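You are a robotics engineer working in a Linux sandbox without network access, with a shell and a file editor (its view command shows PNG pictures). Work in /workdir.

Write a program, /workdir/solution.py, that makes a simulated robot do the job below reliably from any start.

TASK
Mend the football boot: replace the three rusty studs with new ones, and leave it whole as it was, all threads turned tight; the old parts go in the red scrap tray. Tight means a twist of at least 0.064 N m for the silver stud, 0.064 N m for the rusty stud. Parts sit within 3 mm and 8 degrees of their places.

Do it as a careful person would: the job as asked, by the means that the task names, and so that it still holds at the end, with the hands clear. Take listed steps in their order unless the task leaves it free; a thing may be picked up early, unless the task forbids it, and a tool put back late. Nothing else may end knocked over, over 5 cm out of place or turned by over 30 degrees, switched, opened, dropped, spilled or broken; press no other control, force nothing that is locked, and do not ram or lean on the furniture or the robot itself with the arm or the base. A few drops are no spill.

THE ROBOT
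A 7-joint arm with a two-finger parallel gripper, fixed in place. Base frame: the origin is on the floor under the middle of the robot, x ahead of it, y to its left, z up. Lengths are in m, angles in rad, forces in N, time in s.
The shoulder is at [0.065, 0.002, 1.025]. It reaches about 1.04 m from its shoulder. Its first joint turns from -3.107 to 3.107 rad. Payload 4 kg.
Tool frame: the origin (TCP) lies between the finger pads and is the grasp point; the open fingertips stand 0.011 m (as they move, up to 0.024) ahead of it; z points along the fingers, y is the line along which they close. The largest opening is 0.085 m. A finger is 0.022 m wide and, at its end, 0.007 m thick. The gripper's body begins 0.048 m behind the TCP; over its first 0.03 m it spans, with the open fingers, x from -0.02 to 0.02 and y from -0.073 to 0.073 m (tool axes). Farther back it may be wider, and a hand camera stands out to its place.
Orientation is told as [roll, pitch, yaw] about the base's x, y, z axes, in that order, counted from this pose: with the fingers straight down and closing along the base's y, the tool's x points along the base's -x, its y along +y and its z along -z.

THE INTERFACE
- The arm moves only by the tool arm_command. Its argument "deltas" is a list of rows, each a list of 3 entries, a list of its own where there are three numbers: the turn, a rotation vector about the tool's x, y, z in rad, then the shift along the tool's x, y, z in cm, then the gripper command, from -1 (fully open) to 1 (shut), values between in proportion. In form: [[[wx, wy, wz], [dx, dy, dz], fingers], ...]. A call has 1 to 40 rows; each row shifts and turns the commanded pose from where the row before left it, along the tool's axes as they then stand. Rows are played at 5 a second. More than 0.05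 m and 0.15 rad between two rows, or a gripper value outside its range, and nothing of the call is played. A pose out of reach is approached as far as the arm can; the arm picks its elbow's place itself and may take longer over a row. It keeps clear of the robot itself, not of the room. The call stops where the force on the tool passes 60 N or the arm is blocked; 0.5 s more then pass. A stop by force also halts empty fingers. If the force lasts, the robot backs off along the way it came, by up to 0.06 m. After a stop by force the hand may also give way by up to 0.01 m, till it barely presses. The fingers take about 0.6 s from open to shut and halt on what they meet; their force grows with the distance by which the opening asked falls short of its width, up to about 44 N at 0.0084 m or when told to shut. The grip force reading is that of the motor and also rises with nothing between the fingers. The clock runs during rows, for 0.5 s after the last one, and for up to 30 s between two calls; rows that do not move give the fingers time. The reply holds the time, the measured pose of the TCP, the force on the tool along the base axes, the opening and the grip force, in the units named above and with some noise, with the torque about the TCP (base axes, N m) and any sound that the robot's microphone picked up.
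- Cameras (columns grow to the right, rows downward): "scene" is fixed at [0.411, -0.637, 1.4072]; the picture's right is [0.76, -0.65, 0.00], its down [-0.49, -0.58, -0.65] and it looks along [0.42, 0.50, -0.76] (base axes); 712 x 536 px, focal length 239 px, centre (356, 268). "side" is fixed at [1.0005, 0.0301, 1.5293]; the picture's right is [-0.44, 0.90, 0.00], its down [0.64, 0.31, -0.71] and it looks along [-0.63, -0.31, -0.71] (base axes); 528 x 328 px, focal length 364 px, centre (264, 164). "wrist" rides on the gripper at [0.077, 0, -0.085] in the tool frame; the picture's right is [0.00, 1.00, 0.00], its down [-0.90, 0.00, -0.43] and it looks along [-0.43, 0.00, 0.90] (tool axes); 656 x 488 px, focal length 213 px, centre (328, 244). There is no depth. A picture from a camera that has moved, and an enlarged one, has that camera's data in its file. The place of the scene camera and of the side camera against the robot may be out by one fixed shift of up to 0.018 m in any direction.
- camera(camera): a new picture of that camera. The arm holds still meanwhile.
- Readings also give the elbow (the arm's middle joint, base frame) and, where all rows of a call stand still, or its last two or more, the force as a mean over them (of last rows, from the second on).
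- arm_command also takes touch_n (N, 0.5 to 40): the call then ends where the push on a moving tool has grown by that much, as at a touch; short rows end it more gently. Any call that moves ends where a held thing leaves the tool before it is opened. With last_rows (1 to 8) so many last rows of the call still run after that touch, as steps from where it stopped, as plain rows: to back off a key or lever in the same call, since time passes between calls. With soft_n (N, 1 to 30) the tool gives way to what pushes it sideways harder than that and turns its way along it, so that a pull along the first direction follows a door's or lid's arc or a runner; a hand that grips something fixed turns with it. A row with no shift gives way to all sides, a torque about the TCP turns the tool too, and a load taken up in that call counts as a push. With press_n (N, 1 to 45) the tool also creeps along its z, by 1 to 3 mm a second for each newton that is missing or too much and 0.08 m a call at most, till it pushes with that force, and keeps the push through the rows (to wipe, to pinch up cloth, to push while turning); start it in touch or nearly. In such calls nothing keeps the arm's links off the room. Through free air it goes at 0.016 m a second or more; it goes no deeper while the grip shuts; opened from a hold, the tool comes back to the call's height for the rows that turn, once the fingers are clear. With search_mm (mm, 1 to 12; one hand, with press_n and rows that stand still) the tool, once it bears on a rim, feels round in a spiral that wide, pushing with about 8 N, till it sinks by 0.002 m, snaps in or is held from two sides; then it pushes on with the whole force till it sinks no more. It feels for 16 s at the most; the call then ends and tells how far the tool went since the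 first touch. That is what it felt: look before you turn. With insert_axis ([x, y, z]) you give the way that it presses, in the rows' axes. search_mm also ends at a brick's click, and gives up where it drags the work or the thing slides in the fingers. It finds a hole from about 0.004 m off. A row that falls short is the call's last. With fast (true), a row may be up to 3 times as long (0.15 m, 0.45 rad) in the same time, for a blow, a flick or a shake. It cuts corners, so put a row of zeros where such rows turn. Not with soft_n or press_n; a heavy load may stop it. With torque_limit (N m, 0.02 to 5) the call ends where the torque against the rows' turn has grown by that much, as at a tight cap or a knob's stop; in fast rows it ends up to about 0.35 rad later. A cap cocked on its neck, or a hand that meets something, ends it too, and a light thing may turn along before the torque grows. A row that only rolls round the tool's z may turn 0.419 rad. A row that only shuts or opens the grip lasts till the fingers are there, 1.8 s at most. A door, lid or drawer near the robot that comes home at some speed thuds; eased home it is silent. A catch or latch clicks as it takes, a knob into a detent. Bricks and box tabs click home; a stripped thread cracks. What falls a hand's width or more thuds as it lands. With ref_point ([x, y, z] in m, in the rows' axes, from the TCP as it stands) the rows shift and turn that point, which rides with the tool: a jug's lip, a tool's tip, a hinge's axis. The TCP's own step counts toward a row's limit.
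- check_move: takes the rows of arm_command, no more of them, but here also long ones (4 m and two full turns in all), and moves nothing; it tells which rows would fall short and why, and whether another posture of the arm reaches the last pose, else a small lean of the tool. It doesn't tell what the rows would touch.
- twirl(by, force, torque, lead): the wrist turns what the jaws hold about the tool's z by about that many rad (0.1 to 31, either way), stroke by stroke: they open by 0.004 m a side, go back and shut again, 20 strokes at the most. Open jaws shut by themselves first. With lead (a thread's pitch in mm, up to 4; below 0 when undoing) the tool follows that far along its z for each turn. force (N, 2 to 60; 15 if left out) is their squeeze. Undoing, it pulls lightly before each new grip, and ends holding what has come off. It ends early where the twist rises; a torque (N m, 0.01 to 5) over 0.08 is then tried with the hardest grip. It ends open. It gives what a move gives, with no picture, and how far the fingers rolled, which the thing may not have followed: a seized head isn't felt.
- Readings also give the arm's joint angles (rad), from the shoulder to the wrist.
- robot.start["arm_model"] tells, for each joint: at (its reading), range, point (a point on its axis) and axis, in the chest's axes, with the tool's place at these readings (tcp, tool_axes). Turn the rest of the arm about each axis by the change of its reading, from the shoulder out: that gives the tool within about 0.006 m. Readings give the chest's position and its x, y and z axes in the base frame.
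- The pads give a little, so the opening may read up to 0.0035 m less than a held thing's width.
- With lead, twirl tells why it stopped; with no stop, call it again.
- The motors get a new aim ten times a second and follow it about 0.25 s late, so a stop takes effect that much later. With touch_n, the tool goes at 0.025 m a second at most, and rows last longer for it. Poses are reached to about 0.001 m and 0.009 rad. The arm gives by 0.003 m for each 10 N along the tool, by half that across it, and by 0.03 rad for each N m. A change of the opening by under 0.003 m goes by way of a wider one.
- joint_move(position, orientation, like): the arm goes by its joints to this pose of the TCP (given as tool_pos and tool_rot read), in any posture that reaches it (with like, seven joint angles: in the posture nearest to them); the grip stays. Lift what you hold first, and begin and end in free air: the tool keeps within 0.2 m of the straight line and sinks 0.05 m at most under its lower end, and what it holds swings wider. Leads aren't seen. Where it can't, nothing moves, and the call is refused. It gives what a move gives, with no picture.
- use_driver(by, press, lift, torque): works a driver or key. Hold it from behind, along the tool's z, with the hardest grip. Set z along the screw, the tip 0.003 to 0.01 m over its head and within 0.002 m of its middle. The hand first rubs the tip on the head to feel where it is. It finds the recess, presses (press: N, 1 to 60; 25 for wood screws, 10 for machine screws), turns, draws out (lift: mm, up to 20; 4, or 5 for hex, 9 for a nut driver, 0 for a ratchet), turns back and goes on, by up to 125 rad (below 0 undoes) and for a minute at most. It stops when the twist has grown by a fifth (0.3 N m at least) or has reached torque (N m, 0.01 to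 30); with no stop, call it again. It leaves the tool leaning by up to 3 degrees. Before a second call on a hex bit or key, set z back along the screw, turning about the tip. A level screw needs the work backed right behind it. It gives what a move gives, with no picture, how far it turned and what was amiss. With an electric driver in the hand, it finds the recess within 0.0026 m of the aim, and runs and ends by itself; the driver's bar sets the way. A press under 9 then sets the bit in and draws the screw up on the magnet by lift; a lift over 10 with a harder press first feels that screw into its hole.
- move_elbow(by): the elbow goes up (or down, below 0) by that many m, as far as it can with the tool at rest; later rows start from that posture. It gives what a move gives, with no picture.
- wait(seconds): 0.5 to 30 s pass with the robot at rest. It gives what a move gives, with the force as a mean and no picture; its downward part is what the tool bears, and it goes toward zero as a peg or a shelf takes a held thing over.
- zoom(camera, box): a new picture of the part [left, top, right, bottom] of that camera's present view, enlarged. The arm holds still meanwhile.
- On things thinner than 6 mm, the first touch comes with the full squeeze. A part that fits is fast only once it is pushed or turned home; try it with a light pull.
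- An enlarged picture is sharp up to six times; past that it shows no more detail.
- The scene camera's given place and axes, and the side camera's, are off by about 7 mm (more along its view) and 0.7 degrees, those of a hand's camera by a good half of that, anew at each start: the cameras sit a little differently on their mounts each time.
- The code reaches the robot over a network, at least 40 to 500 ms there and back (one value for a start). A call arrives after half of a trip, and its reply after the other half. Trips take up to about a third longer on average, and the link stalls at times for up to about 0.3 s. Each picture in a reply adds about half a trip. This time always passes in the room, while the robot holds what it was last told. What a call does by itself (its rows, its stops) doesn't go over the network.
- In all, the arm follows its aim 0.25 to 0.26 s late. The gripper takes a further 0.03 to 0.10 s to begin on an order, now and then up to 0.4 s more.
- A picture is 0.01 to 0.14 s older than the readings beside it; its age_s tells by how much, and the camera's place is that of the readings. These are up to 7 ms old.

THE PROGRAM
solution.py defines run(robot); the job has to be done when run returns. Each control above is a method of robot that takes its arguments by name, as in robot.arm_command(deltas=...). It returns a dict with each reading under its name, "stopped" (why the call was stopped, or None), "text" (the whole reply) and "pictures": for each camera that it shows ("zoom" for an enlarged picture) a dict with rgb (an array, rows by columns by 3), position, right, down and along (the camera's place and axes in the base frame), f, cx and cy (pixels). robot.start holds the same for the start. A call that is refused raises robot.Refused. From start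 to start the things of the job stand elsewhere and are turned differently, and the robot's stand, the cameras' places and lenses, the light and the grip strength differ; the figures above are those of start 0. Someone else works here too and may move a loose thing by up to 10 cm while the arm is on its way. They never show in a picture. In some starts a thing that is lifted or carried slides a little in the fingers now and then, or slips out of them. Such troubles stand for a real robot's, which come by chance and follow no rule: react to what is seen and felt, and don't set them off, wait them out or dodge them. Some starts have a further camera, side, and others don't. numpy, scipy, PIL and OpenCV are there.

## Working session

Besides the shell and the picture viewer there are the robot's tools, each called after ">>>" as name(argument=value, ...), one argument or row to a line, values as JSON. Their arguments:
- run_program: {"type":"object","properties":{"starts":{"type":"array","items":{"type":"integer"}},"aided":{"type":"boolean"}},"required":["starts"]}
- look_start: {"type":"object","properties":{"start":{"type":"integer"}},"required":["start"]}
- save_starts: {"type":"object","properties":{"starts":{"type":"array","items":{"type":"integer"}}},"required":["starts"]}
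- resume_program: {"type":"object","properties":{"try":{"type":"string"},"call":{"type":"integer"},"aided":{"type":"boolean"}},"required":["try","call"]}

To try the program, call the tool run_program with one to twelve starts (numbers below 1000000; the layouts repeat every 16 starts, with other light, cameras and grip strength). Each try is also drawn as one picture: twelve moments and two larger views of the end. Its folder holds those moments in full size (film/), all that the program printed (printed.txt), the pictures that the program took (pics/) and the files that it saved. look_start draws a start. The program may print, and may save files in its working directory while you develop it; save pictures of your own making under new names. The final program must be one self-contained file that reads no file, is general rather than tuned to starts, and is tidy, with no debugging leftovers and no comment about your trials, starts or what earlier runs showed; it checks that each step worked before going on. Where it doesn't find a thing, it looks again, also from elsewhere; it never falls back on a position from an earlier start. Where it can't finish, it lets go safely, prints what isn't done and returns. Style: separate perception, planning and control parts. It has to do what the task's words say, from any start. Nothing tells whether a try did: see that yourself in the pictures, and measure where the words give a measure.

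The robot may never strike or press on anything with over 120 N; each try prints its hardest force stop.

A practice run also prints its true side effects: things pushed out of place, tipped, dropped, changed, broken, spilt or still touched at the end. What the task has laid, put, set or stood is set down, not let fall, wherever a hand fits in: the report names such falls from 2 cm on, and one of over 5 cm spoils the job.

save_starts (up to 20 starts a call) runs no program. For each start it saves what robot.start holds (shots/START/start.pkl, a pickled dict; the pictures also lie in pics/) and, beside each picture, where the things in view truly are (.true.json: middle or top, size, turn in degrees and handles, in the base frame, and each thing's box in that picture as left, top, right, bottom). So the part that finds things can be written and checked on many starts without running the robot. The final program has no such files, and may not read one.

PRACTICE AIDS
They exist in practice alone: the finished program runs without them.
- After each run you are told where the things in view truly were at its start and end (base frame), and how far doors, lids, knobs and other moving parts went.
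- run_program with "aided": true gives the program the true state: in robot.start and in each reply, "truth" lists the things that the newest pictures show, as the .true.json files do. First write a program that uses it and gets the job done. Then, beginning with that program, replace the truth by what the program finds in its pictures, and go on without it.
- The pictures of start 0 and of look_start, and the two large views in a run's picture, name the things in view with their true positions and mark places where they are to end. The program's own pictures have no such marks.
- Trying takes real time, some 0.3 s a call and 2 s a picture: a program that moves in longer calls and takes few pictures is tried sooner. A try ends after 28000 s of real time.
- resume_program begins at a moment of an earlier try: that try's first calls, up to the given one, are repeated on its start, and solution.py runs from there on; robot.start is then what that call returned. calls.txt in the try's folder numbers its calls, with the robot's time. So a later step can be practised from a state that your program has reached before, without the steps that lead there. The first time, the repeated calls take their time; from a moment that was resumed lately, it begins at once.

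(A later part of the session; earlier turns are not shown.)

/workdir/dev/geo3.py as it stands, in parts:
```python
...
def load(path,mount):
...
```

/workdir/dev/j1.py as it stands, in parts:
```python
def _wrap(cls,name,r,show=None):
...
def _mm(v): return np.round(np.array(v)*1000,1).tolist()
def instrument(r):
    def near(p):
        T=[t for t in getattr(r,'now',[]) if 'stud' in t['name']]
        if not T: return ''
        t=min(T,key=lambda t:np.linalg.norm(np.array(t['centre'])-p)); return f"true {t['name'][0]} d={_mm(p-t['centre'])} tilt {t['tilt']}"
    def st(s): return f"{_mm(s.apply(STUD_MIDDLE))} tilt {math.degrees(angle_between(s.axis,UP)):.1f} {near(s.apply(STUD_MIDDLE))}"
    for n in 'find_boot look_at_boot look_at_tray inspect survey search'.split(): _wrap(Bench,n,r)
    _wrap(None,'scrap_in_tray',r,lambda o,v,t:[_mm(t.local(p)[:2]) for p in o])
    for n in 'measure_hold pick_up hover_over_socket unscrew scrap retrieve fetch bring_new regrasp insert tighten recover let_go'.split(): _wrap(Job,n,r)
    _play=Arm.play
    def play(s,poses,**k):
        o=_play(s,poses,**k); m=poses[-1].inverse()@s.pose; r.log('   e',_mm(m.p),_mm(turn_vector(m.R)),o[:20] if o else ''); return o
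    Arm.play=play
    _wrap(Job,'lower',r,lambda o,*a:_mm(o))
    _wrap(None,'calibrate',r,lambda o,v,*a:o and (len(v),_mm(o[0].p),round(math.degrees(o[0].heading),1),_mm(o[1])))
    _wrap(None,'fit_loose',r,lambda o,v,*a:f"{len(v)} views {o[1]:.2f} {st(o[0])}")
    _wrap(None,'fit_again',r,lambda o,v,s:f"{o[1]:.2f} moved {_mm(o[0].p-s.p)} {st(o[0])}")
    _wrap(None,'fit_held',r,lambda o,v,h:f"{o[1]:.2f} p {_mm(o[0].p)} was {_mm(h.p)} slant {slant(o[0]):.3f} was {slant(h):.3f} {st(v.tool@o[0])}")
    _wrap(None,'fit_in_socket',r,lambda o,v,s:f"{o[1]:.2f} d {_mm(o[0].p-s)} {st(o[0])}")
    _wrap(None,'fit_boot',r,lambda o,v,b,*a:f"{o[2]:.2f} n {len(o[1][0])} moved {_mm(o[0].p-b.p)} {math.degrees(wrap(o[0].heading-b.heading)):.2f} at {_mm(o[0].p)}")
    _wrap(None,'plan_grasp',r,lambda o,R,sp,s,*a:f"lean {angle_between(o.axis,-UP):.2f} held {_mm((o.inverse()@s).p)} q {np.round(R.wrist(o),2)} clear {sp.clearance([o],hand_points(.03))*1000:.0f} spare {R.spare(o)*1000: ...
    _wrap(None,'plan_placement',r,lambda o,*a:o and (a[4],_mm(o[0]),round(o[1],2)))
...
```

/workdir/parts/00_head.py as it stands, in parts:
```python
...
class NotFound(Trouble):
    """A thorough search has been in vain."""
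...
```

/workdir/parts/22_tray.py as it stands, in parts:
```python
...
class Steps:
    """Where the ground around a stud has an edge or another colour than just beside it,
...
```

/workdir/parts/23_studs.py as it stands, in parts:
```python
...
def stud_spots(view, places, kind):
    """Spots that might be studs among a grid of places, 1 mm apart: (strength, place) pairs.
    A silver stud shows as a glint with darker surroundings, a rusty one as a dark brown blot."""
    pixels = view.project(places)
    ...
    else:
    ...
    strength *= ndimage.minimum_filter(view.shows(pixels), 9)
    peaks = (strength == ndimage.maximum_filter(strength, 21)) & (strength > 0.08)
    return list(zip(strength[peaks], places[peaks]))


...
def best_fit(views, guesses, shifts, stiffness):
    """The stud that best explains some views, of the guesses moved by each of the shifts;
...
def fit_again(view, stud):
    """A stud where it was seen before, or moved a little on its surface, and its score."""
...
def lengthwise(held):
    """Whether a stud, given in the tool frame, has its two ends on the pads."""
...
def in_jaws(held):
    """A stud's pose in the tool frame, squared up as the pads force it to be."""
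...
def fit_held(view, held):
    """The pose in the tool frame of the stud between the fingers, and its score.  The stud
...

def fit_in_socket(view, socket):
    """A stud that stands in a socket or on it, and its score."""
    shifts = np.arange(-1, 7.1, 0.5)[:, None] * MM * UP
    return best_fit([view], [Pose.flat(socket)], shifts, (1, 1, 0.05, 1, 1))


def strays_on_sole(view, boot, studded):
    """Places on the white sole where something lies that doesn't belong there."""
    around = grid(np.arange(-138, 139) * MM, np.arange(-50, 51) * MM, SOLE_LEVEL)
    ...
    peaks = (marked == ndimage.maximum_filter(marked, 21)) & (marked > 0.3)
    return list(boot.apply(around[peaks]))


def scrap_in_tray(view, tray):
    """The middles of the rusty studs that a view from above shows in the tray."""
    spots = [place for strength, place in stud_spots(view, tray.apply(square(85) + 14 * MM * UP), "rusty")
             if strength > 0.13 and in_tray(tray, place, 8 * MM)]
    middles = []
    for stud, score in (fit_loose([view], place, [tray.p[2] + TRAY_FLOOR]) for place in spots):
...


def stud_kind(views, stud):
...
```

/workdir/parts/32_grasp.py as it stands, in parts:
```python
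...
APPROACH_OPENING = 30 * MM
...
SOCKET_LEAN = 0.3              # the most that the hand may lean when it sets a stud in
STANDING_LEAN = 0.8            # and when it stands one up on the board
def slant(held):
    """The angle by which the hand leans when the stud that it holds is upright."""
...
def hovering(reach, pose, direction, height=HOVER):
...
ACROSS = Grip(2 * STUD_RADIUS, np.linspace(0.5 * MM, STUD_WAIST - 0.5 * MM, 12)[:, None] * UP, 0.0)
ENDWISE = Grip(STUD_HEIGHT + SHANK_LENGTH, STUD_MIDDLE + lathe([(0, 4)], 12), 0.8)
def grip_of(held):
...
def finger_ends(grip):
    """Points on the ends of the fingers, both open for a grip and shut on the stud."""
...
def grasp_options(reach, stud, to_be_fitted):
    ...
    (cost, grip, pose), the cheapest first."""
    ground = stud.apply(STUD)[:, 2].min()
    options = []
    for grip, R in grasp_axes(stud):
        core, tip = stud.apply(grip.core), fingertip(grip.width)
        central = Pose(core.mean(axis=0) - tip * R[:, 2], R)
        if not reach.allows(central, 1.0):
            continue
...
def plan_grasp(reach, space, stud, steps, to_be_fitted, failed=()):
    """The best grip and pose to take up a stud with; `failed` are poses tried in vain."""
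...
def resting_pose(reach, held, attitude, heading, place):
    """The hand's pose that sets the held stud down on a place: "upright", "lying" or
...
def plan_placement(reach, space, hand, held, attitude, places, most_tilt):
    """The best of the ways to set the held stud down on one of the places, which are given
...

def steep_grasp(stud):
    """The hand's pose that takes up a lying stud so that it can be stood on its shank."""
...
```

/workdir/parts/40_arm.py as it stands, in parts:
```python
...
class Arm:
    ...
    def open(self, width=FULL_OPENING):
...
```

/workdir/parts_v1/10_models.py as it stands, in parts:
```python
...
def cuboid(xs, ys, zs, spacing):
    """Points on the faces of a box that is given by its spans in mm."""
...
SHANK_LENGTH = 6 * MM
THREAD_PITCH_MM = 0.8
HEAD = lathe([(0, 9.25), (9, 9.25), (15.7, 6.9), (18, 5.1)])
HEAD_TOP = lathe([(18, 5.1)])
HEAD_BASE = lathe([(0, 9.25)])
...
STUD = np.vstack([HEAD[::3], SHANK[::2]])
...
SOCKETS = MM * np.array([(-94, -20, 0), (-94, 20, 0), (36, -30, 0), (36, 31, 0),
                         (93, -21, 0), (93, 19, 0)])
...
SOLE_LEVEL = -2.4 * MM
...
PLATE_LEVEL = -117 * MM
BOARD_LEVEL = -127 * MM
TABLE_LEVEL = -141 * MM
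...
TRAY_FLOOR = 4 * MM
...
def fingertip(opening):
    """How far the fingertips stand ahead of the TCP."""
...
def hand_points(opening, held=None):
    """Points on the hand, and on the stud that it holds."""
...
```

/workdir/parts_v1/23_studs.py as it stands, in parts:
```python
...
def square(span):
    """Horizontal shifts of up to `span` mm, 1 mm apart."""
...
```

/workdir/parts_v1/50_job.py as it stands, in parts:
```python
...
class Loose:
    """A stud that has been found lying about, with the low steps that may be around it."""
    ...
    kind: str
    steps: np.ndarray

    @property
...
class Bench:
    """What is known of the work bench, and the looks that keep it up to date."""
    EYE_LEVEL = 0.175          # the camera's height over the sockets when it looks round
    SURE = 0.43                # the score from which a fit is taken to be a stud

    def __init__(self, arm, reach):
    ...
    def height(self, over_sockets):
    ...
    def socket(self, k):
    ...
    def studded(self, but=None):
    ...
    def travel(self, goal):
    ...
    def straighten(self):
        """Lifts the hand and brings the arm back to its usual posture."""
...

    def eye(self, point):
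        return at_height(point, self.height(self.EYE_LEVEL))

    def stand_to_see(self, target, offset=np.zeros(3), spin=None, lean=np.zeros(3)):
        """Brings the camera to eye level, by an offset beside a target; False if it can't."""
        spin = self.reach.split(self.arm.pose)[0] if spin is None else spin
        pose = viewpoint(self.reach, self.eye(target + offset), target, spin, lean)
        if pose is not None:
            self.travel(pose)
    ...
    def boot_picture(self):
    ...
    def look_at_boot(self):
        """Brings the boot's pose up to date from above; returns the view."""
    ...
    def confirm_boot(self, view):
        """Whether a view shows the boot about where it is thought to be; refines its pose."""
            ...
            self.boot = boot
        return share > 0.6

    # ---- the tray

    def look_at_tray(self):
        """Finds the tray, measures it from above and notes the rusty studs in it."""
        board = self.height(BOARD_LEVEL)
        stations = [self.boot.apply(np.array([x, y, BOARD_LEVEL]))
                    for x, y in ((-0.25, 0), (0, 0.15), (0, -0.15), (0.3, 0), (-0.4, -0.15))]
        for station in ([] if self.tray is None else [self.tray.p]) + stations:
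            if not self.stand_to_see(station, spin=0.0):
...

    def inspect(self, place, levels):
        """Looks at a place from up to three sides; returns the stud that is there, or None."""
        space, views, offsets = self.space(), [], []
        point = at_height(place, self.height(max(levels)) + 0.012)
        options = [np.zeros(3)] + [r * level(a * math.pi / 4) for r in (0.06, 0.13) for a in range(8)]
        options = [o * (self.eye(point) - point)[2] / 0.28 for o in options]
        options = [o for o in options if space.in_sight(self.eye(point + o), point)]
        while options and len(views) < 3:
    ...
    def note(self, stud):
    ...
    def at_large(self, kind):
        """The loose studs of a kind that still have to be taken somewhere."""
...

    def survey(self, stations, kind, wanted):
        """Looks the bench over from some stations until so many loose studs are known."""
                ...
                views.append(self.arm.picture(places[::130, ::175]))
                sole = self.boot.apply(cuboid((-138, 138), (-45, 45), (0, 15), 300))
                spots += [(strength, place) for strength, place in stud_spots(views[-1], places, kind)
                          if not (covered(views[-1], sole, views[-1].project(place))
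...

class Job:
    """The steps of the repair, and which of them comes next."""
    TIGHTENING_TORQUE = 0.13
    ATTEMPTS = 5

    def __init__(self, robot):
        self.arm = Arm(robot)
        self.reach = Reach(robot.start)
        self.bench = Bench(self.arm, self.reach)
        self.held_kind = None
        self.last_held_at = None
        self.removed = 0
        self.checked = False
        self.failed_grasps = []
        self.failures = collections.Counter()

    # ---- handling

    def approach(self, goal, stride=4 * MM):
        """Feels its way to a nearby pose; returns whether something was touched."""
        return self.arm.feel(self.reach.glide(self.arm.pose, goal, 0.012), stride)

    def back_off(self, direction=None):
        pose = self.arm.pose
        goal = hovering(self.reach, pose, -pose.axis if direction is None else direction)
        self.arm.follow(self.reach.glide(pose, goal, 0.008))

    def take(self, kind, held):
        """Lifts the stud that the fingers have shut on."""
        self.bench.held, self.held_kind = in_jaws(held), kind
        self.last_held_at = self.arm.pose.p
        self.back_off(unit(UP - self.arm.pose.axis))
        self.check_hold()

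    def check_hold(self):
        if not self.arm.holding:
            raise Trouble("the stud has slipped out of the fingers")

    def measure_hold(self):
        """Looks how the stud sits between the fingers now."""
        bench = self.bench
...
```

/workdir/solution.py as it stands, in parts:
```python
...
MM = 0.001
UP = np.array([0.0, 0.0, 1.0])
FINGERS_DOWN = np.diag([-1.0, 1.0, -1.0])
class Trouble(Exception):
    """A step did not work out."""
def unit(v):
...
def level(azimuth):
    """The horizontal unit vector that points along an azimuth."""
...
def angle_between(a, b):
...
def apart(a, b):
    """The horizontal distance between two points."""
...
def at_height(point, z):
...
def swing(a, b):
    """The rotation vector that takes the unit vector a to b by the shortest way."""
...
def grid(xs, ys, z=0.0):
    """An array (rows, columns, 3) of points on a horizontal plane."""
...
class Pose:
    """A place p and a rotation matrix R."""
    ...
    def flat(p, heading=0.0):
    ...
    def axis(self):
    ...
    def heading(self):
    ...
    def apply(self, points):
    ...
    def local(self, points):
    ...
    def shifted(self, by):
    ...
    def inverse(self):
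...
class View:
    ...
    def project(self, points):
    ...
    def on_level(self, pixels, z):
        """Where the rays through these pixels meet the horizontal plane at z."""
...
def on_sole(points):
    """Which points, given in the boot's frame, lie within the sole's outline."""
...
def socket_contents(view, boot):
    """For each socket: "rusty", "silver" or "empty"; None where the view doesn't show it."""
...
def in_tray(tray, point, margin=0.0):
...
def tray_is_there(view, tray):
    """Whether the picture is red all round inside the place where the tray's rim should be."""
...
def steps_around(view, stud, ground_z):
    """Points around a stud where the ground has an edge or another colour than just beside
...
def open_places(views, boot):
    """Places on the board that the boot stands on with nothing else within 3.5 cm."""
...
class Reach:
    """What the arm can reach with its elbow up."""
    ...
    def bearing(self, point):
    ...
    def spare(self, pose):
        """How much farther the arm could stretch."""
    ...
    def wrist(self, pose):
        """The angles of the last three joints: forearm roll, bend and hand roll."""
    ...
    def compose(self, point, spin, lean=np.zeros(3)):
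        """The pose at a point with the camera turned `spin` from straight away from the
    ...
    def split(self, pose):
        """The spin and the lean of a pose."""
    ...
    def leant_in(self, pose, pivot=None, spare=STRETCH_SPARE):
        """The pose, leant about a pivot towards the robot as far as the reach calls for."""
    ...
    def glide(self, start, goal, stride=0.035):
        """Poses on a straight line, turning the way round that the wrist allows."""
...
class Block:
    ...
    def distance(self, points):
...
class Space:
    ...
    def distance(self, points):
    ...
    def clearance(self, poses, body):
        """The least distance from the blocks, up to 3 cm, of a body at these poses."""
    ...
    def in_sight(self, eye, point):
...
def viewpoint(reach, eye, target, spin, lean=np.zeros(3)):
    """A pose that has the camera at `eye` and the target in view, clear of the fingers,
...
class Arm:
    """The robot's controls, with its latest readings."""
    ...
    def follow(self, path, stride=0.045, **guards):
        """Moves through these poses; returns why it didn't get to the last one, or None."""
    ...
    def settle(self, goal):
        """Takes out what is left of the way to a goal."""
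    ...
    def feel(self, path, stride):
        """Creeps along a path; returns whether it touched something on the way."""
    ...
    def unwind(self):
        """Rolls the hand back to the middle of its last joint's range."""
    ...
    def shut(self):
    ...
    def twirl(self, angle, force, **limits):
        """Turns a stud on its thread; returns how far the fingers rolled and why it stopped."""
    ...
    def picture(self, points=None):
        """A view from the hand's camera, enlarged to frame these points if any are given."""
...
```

```bash
cd /workdir && python3 -c "
import json
for t in json.load(open('shots/0/pics/000_scene.true.json'))['things']:
    print(t)
" 2>&1 | cut -c1-300 | head -30; tail -5 runs/015_start32/calls.txt
```

```text
{'name': 'silver stud', 'centre': [0.374, -0.445, 0.766], 'size': [0.019, 0.019, 0.024], 'yaw': 108.0, 'tilt': 0, 'foot_top_z': [0.754, 0.778], 'box': [290, 403, 298, 412]}
{'name': 'silver stud', 'centre': [0.619, -0.475, 0.766], 'size': [0.019, 0.019, 0.024], 'yaw': -112.0, 'tilt': 0, 'foot_top_z': [0.754, 0.778], 'box': [373, 347, 380, 354]}
{'name': 'silver stud', 'centre': [0.416, -0.664, 0.766], 'size': [0.019, 0.019, 0.024], 'yaw': 81.0, 'tilt': 0, 'foot_top_z': [0.754, 0.778], 'box': [366, 479, 375, 492]}
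{'name': 'silver stud', 'centre': [0.474, -0.507, 0.887], 'size': [0.019, 0.019, 0.024], 'yaw': -135.0, 'tilt': 0, 'foot_top_z': [0.875, 0.899], 'box': [336, 379, 346, 390]}
{'name': 'silver stud', 'centre': [0.579, -0.347, 0.887], 'size': [0.019, 0.019, 0.024], 'yaw': -135.0, 'tilt': 0, 'foot_top_z': [0.875, 0.899], 'box': [330, 301, 337, 309]}
{'name': 'silver stud', 'centre': [0.607, -0.375, 0.887], 'size': [0.019, 0.019, 0.024], 'yaw': -135.0, 'tilt': 0, 'foot_top_z': [0.875, 0.899], 'box': [345, 302, 353, 310]}
{'name': 'rusty stud', 'centre': [0.48, -0.432, 0.887], 'size': [0.019, 0.019, 0.024], 'yaw': -135.0, 'tilt': 0, 'foot_top_z': [0.875, 0.899], 'box': [317, 350, 326, 360]}
{'name': 'rusty stud', 'centre': [0.523, -0.475, 0.887], 'size': [0.019, 0.019, 0.024], 'yaw': -135.0, 'tilt': 0, 'foot_top_z': [0.875, 0.899], 'box': [345, 352, 353, 362]}
{'name': 'rusty stud', 'centre': [0.446, -0.479, 0.887], 'size': [0.019, 0.019, 0.024], 'yaw': -135.0, 'tilt': 0, 'foot_top_z': [0.875, 0.899], 'box': [317, 378, 326, 388]}
{'name': 'scrap tray', 'top': [0.693, -0.233, 0.758], 'size': [0.124, 0.104], 'yaw': -135.0}
427 1778.3 s zoom
428 1778.9 s zoom
429 1780.9 s arm_command
430 1781.2 s camera
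431 1781.7 s zoom
```

View /workdir/runs/015_start32/film.png

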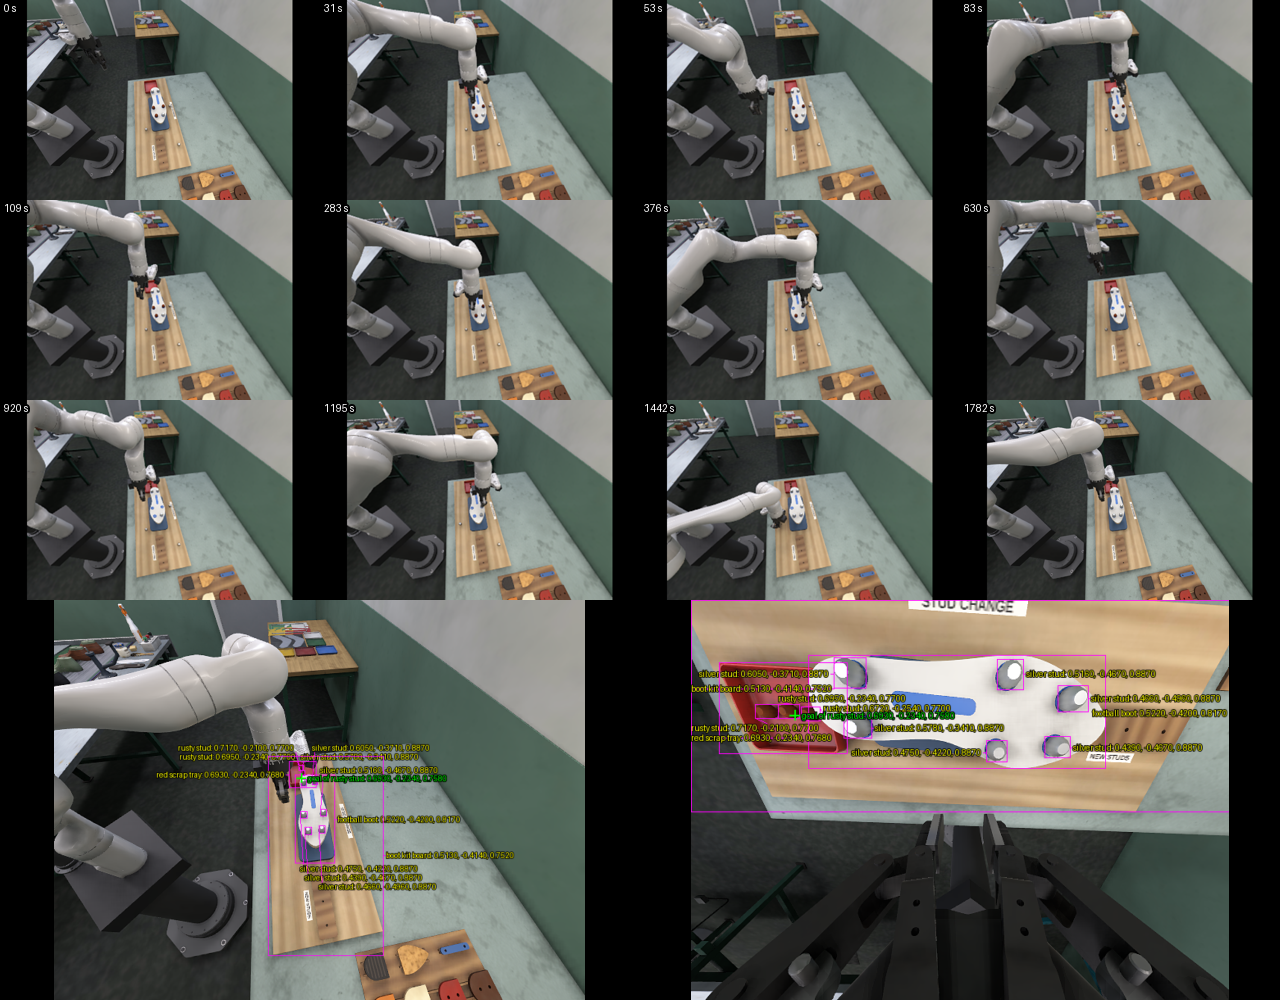

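```bash
cd /workdir && python3 - <<'EOF'
import re
p='parts/50_job.py'; s=open(p).read()
head,job=s.split('class Job:')
def rep(s,a,b):
    assert s.count(a)==1,(s.count(a),a); return s.replace(a,b)
head=rep(head,"    steps: np.ndarray\n","    steps: Steps\n")
head=rep(head,'''    SURE = 0.43                # the score from which a fit is taken to be a stud
''','''    EYE_RANGE = 0.7            # places farther than this from the shoulder are seen aslant
    ARM_RANGE = 0.97           # and beyond this nothing can be taken up
    SURE = 0.48                # the score from which a fit is taken to be a stud
''')
head=rep(head,'''    def eye(self, point):
        return at_height(point, self.height(self.EYE_LEVEL))

    def stand_to_see(self, target, offset=np.zeros(3), spin=None, lean=np.zeros(3)):
        """Brings the camera to eye level, by an offset beside a target; False if it can't."""
        spin = self.reach.split(self.arm.pose)[0] if spin is None else spin
        pose = viewpoint(self.reach, self.eye(target + offset), target, spin, lean)
''','''    def eye(self, target):
        """The camera's usual place for a look at a target."""
        beyond = max(0.0, apart(target, self.reach.shoulder) - self.EYE_RANGE)
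        return at_height(target - beyond * level(self.reach.bearing(target)), self.height(self.EYE_LEVEL))

    def stand_to_see(self, target, offset=np.zeros(3), spin=None, lean=np.zeros(3)):
        """Brings the camera to its place for a target, moved by an offset; False if it can't."""
        spin = self.reach.split(self.arm.pose)[0] if spin is None else spin
        eye = self.eye(target)
        pose = viewpoint(self.reach, eye + offset, target, spin, lean + swing(-UP, unit(target - eye)))
''')
head=rep(head,'''        return share > 0.6

''','''        return share > 0.6

    def socket_is_filled(self, k):
        """Takes a thorough look at whether a stud stands in a socket."""
        if socket_contents(self.look_at_boot(), self.boot)[k] == "empty":
            return False
        stud = self.inspect(self.socket(k), (SOLE_LEVEL,), but=k)
        return stud is None or stands_in(stud.pose, self.socket(k))

''')
head=rep(head,'''    def inspect(self, place, levels):
''','''    def inspect(self, place, levels, but=None):
''')
head=rep(head,'''        space, views, offsets = self.space(), [], []
''','''        space, views, offsets = self.space(but), [], []
''')
head=rep(head,"space.in_sight(self.eye(point + o), point)","space.in_sight(self.eye(point) + o, point)")
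head=rep(head,'''        ground = stud.apply(STUD)[:, 2].min()
        on_table = ground < self.height(BOARD_LEVEL) - 7 * MM
        steps = steps_around(views[0], stud, ground)
        steps[:, 2] = self.height(BOARD_LEVEL if on_table else PLATE_LEVEL)
        return Loose(stud, stud_kind(views, stud), steps)
''','''        return Loose(stud, stud_kind(views, stud), Steps(views[0], stud, self.height(PLATE_LEVEL)))
''')
a=head.index("    def survey("); 
head=head[:a]+'''    def survey(self, stations, kind, near):
        """Pictures the bench from some stations.  Returns the views, and the places in them
        where a stud may be: the likeliest first, given that it is sought near a place."""
        sole = self.boot.apply(cuboid((-138, 138), (-45, 45), (0, 15), 300))
        views, spots = [], []
        for station in stations:
            middle = at_height(station, self.height(BOARD_LEVEL + 0.018))
            places = middle + grid(np.arange(-175, 176) * MM, np.arange(-130, 131) * MM) @ self.boot.R.T
            if self.stand_to_see(middle, spin=0.0):
                view = self.arm.picture(places[::130, ::175])
                views.append(view)
                spots += [(strength / (0.5 + apart(place, near)), place)
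                          for strength, place in stud_spots(view, places, kind)
                          if apart(place, self.reach.shoulder) < self.ARM_RANGE
                          and not behind_sole(view, self.boot, place)]
        return views, [place for _, place in sorted(spots, key=lambda spot: -spot[0])]

    def stations(self, xs, ys):
        """A zigzag over a lattice in the boot's frame, as far as the arm can get at it."""
        rows = [self.boot.apply(row)[::(-1) ** k] for k, row in enumerate(grid(xs, ys))]
        return [p for p in np.vstack(rows) if 0.28 < apart(p, self.reach.shoulder) < self.ARM_RANGE + 0.05]

    def search(self, kind, wanted, near=None):
        """Looks for loose studs until so many are known: on the boot and near a place if
        one is given, then on the board, then all around."""
        tried = []

        def follow_up(places, most, levels=(TABLE_LEVEL, BOARD_LEVEL, PLATE_LEVEL)):
            """Inspects places that are new; returns whether enough studs are known."""
            most += len(tried)
            for place in places:
                if len(self.at_large(kind)) >= wanted or len(tried) >= most:
                    break
                if (all(apart(place, other) > 12 * MM for other in tried)
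                        and all(apart(place, stud.middle) > 16 * MM for stud in self.loose)):
                    tried.append(place)
                    self.note(self.inspect(place, levels))
            return len(self.at_large(kind)) >= wanted

        if near is None:
            near = self.boot.p
        else:
            if follow_up(strays_on_sole(self.look_at_boot(), self.boot, self.studded()), 6, (SOLE_LEVEL,)):
                return
            tried.clear()
            side = self.boot.R[:, 1] * math.copysign(0.06, self.boot.local(near)[1])
            if follow_up(self.survey([near + side], kind, near)[1], 5):
                return
        views, places = self.survey(self.stations((-0.25, 0.05, 0.35), (-0.125, 0.105)), kind, near)
        self.open_places = open_places(views, self.boot)
        if not follow_up(places, 12):
            around = self.stations((-0.4, -0.1, 0.2, 0.5), (-0.45, -0.225, 0.0, 0.225, 0.45))
            follow_up(self.survey(around, kind, near)[1], 25)


'''
head=rep(head,'''        sole = self.boot.apply(cuboid((-138, 138), (-45, 45), (0, 15), 300))
''','')
job='''class Job:
    """The steps of the repair, and which of them comes next."""
    TIGHTENING_TORQUE = 0.13   # well over what counts as tight, well under what does harm
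    ATTEMPTS = 8

    def __init__(self, robot):
        self.arm = Arm(robot)
        self.reach = Reach(robot.start)
        self.bench = Bench(self.arm, self.reach)
        self.held_kind = None
        self.last_held_at = None
        self.tries_with_hold = 0
        self.removed = 0
        self.still_to_turn = collections.defaultdict(float)
        self.reviewed = False
        self.failed_grasps = []
        self.failures = collections.Counter()

    # ---- handling

    def approach(self, goal, stride=4 * MM):
        """Feels its way to a nearby pose; returns whether something stopped it.
        A touch counts when it is felt twice at the same place."""
        arm, touched_at = self.arm, None
        for _ in range(4):
            if not arm.feel(self.reach.glide(arm.pose, goal, 0.012), stride):
                return False
            if touched_at is not None and np.linalg.norm(arm.pose.p - touched_at) < 1.5 * MM:
                break
            touched_at, stride = arm.pose.p, min(stride, 2 * MM)
        return True

    def back_off(self, direction=None):
        pose = self.arm.pose
        goal = hovering(self.reach, pose, -pose.axis if direction is None else direction)
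        self.arm.follow(self.reach.glide(pose, goal, 0.008))

    def take(self, kind, held):
        """Lifts the stud that the fingers have shut on."""
        self.bench.held, self.held_kind = in_jaws(held), kind
        self.last_held_at, self.tries_with_hold = self.arm.pose.p, 0
        self.back_off(unit(UP - self.arm.pose.axis))
        self.measure_hold()

    def check_hold(self):
        if not self.arm.holding:
            raise Trouble("the stud has slipped out of the fingers")

    def measure_hold(self):
        """Looks how the stud sits between the fingers now."""
        bench = self.bench
        self.check_hold()
        if not lengthwise(bench.held):
            view = self.arm.picture(self.arm.pose.apply(bench.held.apply(2 * STUD)))
            held, score = fit_held(view, bench.held)
            if score > 0.3:
                bench.held = held

    def let_go(self):
        self.arm.open(grip_of(self.bench.held).opening)
        self.bench.held, self.last_held_at = None, self.arm.pose.p
        self.back_off()

    def pick_up(self, stud):
        arm, bench = self.arm, self.bench
        if apart(stud.middle, bench.boot.p) < 0.25:
            bench.look_at_boot()
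        space = bench.space(but=stud)
        failed = [pose for pose in self.failed_grasps if apart(pose.p, stud.middle) < 0.03]
        try:
            grip, grasp = plan_grasp(self.reach, space, stud.pose, stud.steps, stud.kind == "silver", failed)
            arm.open(grip.opening)
            bench.travel(hovering(self.reach, grasp, -grasp.axis))
        finally:
            bench.loose.remove(stud)
            self.last_held_at = stud.middle
        pose, score = fit_again(arm.picture(stud.middle + square(25)[::50, ::50]), stud.pose)
        if score < 0.3:
            raise Trouble("a stud is no longer where it was seen")
        grasp = grasp.shifted(pose.p - stud.pose.p)
        self.failed_grasps.append(grasp)
        arm.settle(hovering(self.reach, grasp, -grasp.axis))
        if self.approach(grasp) and np.linalg.norm(arm.pose.p - grasp.p) > 3 * MM:
            raise Trouble("the hand touched something on its way to a stud")
        arm.shut()
        if not arm.holding:
            raise Trouble("the fingers missed the stud")
        self.take(stud.kind, arm.pose.inverse() @ pose)
        self.failed_grasps.pop()

    def hover_to_place(self, attitude, places, most_tilt):
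        """Carries the stud over the best of some places; returns it and the hand's heading."""
        bench = self.bench
        plan = plan_placement(self.reach, bench.space(), self.arm.pose, bench.held, attitude,
                              places, most_tilt)
        if plan is not None:
            pose = resting_pose(self.reach, bench.held, attitude, plan[1], plan[0])
            bench.travel(hovering(self.reach, pose, UP))
            self.measure_hold()
        return plan

    def lower(self, attitude, place, heading):
        """Lowers the held stud till it touches; returns how far over the place that was."""
        pose = resting_pose(self.reach, self.bench.held, attitude, heading, place)
        close = hovering(self.reach, pose, UP, 4 * MM)
        if not self.approach(close):
            self.arm.settle(close)
            self.check_hold()
            if not self.approach(pose.shifted(-6 * MM * UP), 1 * MM):
                self.check_hold()
                raise Trouble("there was nothing to set the stud on")
        self.check_hold()
        return self.arm.pose.p[2] - pose.p[2]

    def set_aside(self):
        """Stands the held stud on the open board or, failing that, lays it down there."""
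        bench = self.bench
        space = bench.space()
        places = sorted((place for place in bench.open_places
                         if space.distance(place + 0.01 * UP) > 0.04),
                        key=lambda place: apart(place, self.arm.pose.p))[:120]
        for attitude in ["upright"] * (slant(bench.held) < STANDING_LEAN + 0.1) + ["lying"]:
            plan = self.hover_to_place(attitude, places, 0.02)
            if plan is not None:
                if self.lower(attitude, *plan) > 5 * MM:
                    bench.open_places = [p for p in bench.open_places if apart(p, plan[0]) > 0.05]
                    raise Trouble("something is in the way on the board")
                self.let_go()
                return bench.note(bench.inspect(plan[0], (BOARD_LEVEL,)))
        raise Trouble("there is no room to set a stud down")

    # ---- turning

    def hover_over_socket(self, k):
        """Brings the open hand over a socket; returns whether a stud stands in it."""
        arm, bench = self.arm, self.bench
        arm.open(APPROACH_OPENING)
        sure = False
        for _ in range(3):
            bench.travel(hovering(self.reach, turning_pose(self.reach, bench.socket(k)), UP))
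            if not bench.confirm_boot(bench.boot_picture()):
                bench.look_at_boot()
            elif sure or stud_in_socket(arm.picture(bench.socket(k) + 2 * STUD), bench.socket(k)):
                return True
            elif not (sure := bench.socket_is_filled(k)):
                return False
        raise Trouble("the boot is not where it was")

    def empty_socket(self, k):
        """Notes that the stud has left a socket; returns its kind."""
        bench = self.bench
        kind = "rusty" if bench.sockets[k] == "rusty" else "silver"
        self.removed += kind == "rusty"
        bench.sockets[k], self.last_held_at = "empty", bench.socket(k)
        return kind

    def turn_stud(self, k, angle, force, **limits):
        """Centres the hand on the stud in a socket and turns it for a while; returns how far
        the fingers rolled and why they stopped.  The hand ends over the socket, with the
        stud if that has come off."""
        arm = self.arm
        if not self.hover_over_socket(k):
            raise Trouble(f"a {self.empty_socket(k)} stud has fallen from its socket")
        pose = turning_pose(self.reach, self.bench.socket(k))
        arm.settle(hovering(self.reach, pose, UP))
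        if self.approach(pose) and arm.pose.p[2] > pose.p[2] + 2 * MM:
            raise Trouble("the hand touched something on its way to a socket")
        arm.settle(pose)
        rolled, why = arm.twirl(angle, force, **limits)
        if "still held" in why:
            arm.shut()
            self.take(self.empty_socket(k), Pose(fingertip(arm.opening) * UP, FINGERS_DOWN))
        else:
            self.back_off(UP)
        arm.unwind()
        return rolled, why

    def unscrew(self, k):
        self.bench.look_at_boot()
        for _ in range(5):
            self.turn_stud(k, -24.0, 30)
            if self.bench.held is not None:
                return
        raise Trouble("a stud does not come off")

    def tighten(self, k):
        """Turns a stud until it resists with the tightening torque.  One that binds early,
        or never, has not taken its thread and has to come out again."""
        sockets = self.bench.sockets
        for _ in range(6):
            rolled, why = self.turn_stud(k, 24.0, 15, torque=self.TIGHTENING_TORQUE)
            self.still_to_turn[k] -= rolled
            if "torque asked for" in why and self.still_to_turn[k] < THREAD_TURN / 4:
                sockets[k] = "tight"
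                return
            if self.still_to_turn[k] < -THREAD_TURN:
                break
        sockets[k] = "cocked"
        raise Trouble("a stud does not go home")

    # ---- the old studs

    def scrap(self):
        """Sets the rusty stud in the hand down in the tray, away from the others."""
        arm, bench = self.arm, self.bench
        bench.look_at_tray()
        plan = self.hover_to_place("as held", tray_places(bench.tray, bench.scrap), 0.4)
        if plan is None:
            raise Trouble("the tray is out of reach")
        if not tray_is_there(arm.picture(), bench.tray):
            raise Trouble("the tray is no longer where it was seen")
        if self.lower("as held", *plan) > 12 * MM:
            raise Trouble("something is in the way in the tray")
        self.let_go()
        bench.look_at_tray()

    def retrieve(self):
        """Takes up a rusty stud that has gone astray."""
        bench = self.bench
        bench.look_at_tray()
        if len(bench.scrap) < self.removed:
            if not bench.at_large("rusty"):
                bench.search("rusty", 1, self.last_held_at)
            if not bench.at_large("rusty"):
                raise NotFound("a rusty stud is not to be found")
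            self.pick_up(bench.at_large("rusty")[0])

    # ---- the new studs

    def fetch(self):
        """Takes up a new stud: one that is on the boot first, then the ones that stand."""
        bench = self.bench
        wanted = bench.sockets.count("empty")
        if len(bench.at_large("silver")) < wanted:
            bench.search("silver", wanted, self.last_held_at)
        studs = sorted(bench.at_large("silver"),
                       key=lambda stud: (stud.middle[2] < bench.height(SOLE_LEVEL), -stud.pose.axis[2]))
        if not studs:
            raise NotFound("no new stud is to be found")
        self.pick_up(studs[self.failures["fetch", wanted] // 2 % len(studs)])

    def bring_new(self):
        """Sets the new stud in the hand into a socket, or down where it can be taken better."""
        bench = self.bench
        self.tries_with_hold += 1
        if slant(bench.held) < SOCKET_LEAN + 0.06 and self.tries_with_hold <= 3:
            bench.look_at_boot()
            empty = [k for k, content in enumerate(bench.sockets) if content == "empty"]
            for k in sorted(empty, key=lambda k: -apart(bench.socket(k), self.reach.shoulder)):
                plan = self.hover_to_place("upright", [bench.socket(k)], 0.06)
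                if plan is not None:
                    return self.insert(k, plan[1])
        self.set_aside()

    def insert(self, k, heading):
        arm, bench = self.arm, self.bench
        if not bench.confirm_boot(bench.boot_picture()):
            raise Trouble("the boot is not where it was")
        if self.lower("upright", bench.socket(k), heading) > 3 * MM:
            raise Trouble("something is in the way over a socket")
        self.measure_hold()
        if apart((arm.pose @ bench.held).apply(-SHANK_LENGTH * UP), bench.socket(k)) > 1.6 * MM:
            raise Trouble("the stud has missed its socket")
        bench.sockets[k], self.still_to_turn[k] = "started", THREAD_TURN
        self.let_go()

    # ---- the whole

    def take_stock(self):
        self.bench.look_at_tray()
        self.bench.search("silver", self.bench.sockets.count("rusty"))

    def review(self):
        """Looks the finished work over, which leaves the hand clear of it."""
        bench = self.bench
        bench.look_at_tray()
        for k, content in enumerate(socket_contents(bench.look_at_boot(), bench.boot)):
            if content == "empty" and bench.sockets[k] != "empty" and not bench.socket_is_filled(k):
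                self.empty_socket(k)
        self.reviewed = True

    def steps_due(self):
        """The steps that are still to do, the most pressing first: (name, action) pairs."""
        bench = self.bench

        def for_sockets(content, action):
            return [((action.__name__, k), functools.partial(action, k))
                    for k in range(len(SOCKETS)) if bench.sockets[k] == content]

        empty = bench.sockets.count("empty")
        if bench.boot is None:
            return [(("find the boot",), bench.find_boot)]
        if bench.held is not None:
            return [(("scrap", self.removed), self.scrap) if self.held_kind == "rusty"
                    else (("set in", empty), self.bring_new)]
        return ([(("take stock",), self.take_stock)] * (bench.tray is None)
                + [(("retrieve", len(bench.scrap)), self.retrieve)] * (len(bench.scrap) < self.removed)
                + for_sockets("started", self.tighten)
                + for_sockets("cocked", self.unscrew)
                + for_sockets("rusty", self.unscrew)
                + [(("fetch", empty), self.fetch)] * (empty > 0)
                + for_sockets("silver", self.tighten)
                + [(("review",), self.review)] * (not self.reviewed))

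    def recover(self):
        """Frees the hand after a step has gone wrong, and notes if the stud has left it."""
        arm, bench = self.arm, self.bench
        if bench.held is not None and not arm.holding:
            bench.held, self.last_held_at = None, arm.pose.p
        if bench.held is None:
            arm.open(max(arm.opening, APPROACH_OPENING))
        if bench.boot is not None and arm.pose.p[2] < bench.height(0.06):
            self.back_off(unit(UP - arm.pose.axis))
        if arm.strained:
            bench.straighten()

    def put_down_here(self):
        """Lowers the held stud onto whatever is under it."""
        pose = self.arm.pose
        self.approach(Pose(at_height(pose.p, self.bench.height(TABLE_LEVEL)), pose.R))
        self.let_go()

    def attempt(self, name, action):
        """Carries out a step; returns whether it worked."""
        try:
            action()
        except (Trouble, ValueError, cv2.error) as trouble:
            self.failures[name] += getattr(trouble, "weight", 1)
            print(f"{name[0]}: {trouble}")
            return False
        return True

    def left_undone(self):
        sockets = self.bench.sockets
        counts = {"sockets not seen": sockets.count("unseen"),
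                  "rusty studs still in the boot": sockets.count("rusty"),
                  "empty sockets": sockets.count("empty"),
                  "studs not found tight": sum(map(sockets.count, ("started", "cocked", "silver"))),
                  "old studs not seen in the tray": self.removed - len(self.bench.scrap)}
        return [f"{what}: {count}" for what, count in counts.items() if count > 0]

    def run(self):
        for _ in range(100):
            due = [step for step in self.steps_due() if self.failures[step[0]] < self.ATTEMPTS]
            if not due:
                break
            self.reviewed = False
            if not self.attempt(*due[0]):
                self.attempt(("recover",), self.recover)
        for way in (self.set_aside, self.put_down_here):
            if self.bench.held is not None and not self.attempt(("let go",), way):
                self.attempt(("recover",), self.recover)
        undone = self.left_undone()
        print("Not done - " + "; ".join(undone) if undone else "The boot is mended.")


def run(robot):
    Job(robot).run()
'''
open(p,'w').write(head+job)

p='parts/10_models.py'; s=open(p).read()
s=rep(s,"THREAD_PITCH_MM = 0.8\n","THREAD_PITCH_MM = 0.8\nTHREAD_TURN = 6 * math.tau     # from the thread's first bite to the seat\n")
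open(p,'w').write(s)

p='parts/23_studs.py'; s=open(p).read()
s=rep(s,'''def fit_in_socket(view, socket):
    """A stud that stands in a socket or on it, and its score."""
    shifts = np.arange(-1, 7.1, 0.5)[:, None] * MM * UP
    return best_fit([view], [Pose.flat(socket)], shifts, (1, 1, 0.05, 1, 1))
''','''def stands_in(stud, socket):
    return stud.axis[2] > 0.9 and apart(stud.p, socket) < 3 * MM


def stud_in_socket(view, socket):
    """Whether a close view shows a stud in a socket, seated or still standing proud."""
    shifts = np.arange(-1, 7.1, 0.5)[:, None] * MM * UP
    stud, score = best_fit([view], [Pose.flat(socket)], shifts, (1, 1, 0.05, 1, 1))
    return score > 0.45 and stands_in(stud, socket)
''')
s=rep(s,'''    """Places on the white sole where something lies that doesn't belong there."""''','''    """Places on the white sole, and sockets, where something is that doesn't belong there."""''')
s=rep(s,'''    return list(boot.apply(around[peaks]))
''','''    covered_sockets = [SOCKETS[k] for k, content in enumerate(socket_contents(view, boot))
                       if content != "empty" and k not in studded]
    return [boot.apply(place) for place in [*around[peaks], *covered_sockets]]


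def behind_sole(view, boot, place):
    """Whether the boot's sole hides a place on the bench."""
    return on_sole(0.9 * boot.local(view.on_level(view.project(place), boot.p[2] + 8 * MM)))
''')
s=rep(s,"(strength > 0.08)","(strength > 0.12)")
open(p,'w').write(s)

p='parts/32_grasp.py'; s=open(p).read()
s=rep(s,'''def steep_grasp(stud):''','''def tray_places(tray, scrap):
    """Places in the tray, the ones that are farthest from the studs in it first."""
    places = tray.apply(grid([-0.032, 0.0, 0.032], [0.0, -0.018, 0.018], TRAY_FLOOR)).reshape(-1, 3)
    return sorted(places, key=lambda place: apart(place, tray.p) / 4
                  - min([apart(place, other) for other in scrap] + [0.03]))


def turning_pose(reach, socket):
    """The hand's pose for turning the stud in a socket, with the fingertips just clear of the rim."""
    return reach.leant_in(reach.compose(socket + (fingertip(ACROSS.width) + 4 * MM) * UP, 0.0), socket)


def steep_grasp(stud):''')
open(p,'w').write(s)

p='dev/j1.py'; s=open(p).read()
s=rep(s,"bring_new regrasp insert tighten recover let_go'","bring_new set_aside insert tighten recover let_go review'")
s=rep(s,"look_at_tray inspect survey search'","look_at_tray inspect search socket_is_filled'")
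s=rep(s,'''    _wrap(None,'fit_in_socket',r,lambda o,v,s:f"{o[1]:.2f} d {_mm(o[0].p-s)} {st(o[0])}")
''','''    _wrap(None,'stud_in_socket',r,lambda o,v,s:f"{o} {near(s+0.008*UP)}")
    _wrap(Bench,'survey',r,lambda o,*a:f"{len(o[0])} views {len(o[1])} spots "+' '.join(str(_mm(p[:2])) for p in o[1][:6]))
''')
a=s.index("    _wrap(None,'plan_grasp'"); b=s.index("\n",a)
s=s[:a]+'''    _wrap(None,'plan_grasp',r,lambda g,R,sp,s,steps,*a:(lambda o:f"{'END' if g[0] is ENDWISE else ''} lean {angle_between(o.axis,-UP):.2f} held {_mm((o.inverse()@s).p)} q {np.round(R.wrist(o),2)} clear {sp.clearance([o],hand_points(g[0].opening))*1000:.0f} step {steps.clearance(o.apply(finger_ends(g[0])))*1000:.0f} spare {R.spare(o)*1000:.0f}")(g[1]))'''+s[b:]
open(p,'w').write(s)
EOF
./mk.sh dev/rec.py dev/j1.py; python3 -m pyflakes solution.py 2>/dev/null | head; grep -n "0.13" parts/23_studs.py
```

```text
2013 solution.py
212:             if strength > 0.13 and in_tray(tray, place, 8 * MM)]
```

```bash
cd /workdir && python3 - <<'EOF'
def rep(s,a,b):
    assert s.count(a)==1,(s.count(a),a); return s.replace(a,b)
p='parts/23_studs.py'; s=open(p).read()
s=rep(s,"(strength > 0.12)","(strength > 0.13)")
s=rep(s,'''    spots = [place for strength, place in stud_spots(view, tray.apply(square(85) + 14 * MM * UP), "rusty")
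             if strength > 0.13 and in_tray(tray, place, 8 * MM)]
''','''    spots = [place for _, place in stud_spots(view, tray.apply(square(85) + 14 * MM * UP), "rusty")
             if in_tray(tray, place, 8 * MM)]
''')
open(p,'w').write(s)
p='parts/50_job.py'; s=open(p).read()
s=rep(s,'''        self.back_off(unit(UP - self.arm.pose.axis))
        self.measure_hold()

    def check_hold''','''        self.back_off(unit(UP - self.arm.pose.axis))

    def check_hold''')
s=rep(s,'''        self.take(stud.kind, arm.pose.inverse() @ pose)
        self.failed_grasps.pop()
''','''        self.failed_grasps.pop()
        self.take(stud.kind, arm.pose.inverse() @ pose)
        self.measure_hold()
''')
s=rep(s,'''            if self.bench.held is not None:
                return
        raise Trouble("a stud does not come off")''','''            if self.bench.held is not None:
                return self.measure_hold()
        raise Trouble("a stud does not come off")''')
open(p,'w').write(s)
EOF
./mk.sh dev/rec.py dev/j1.py; python3 - <<'EOF'
import ast,builtins
src=open('/workdir/solution.py').read(); t=ast.parse(src)
defined=set(dir(builtins))
for n in ast.walk(t):
    if isinstance(n,(ast.FunctionDef,ast.ClassDef)): defined.add(n.name)
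    if isinstance(n,ast.arg): defined.add(n.arg)
    if isinstance(n,ast.Name) and isinstance(n.ctx,ast.Store): defined.add(n.id)
    if isinstance(n,ast.alias): defined.add((n.asname or n.name).split('.')[0])
    if isinstance(n,ast.ExceptHandler) and n.name: defined.add(n.name)
print({n.id for n in ast.walk(t) if isinstance(n,ast.Name) and n.id not in defined})
EOF
```

```text
2013 solution.py
set()
```

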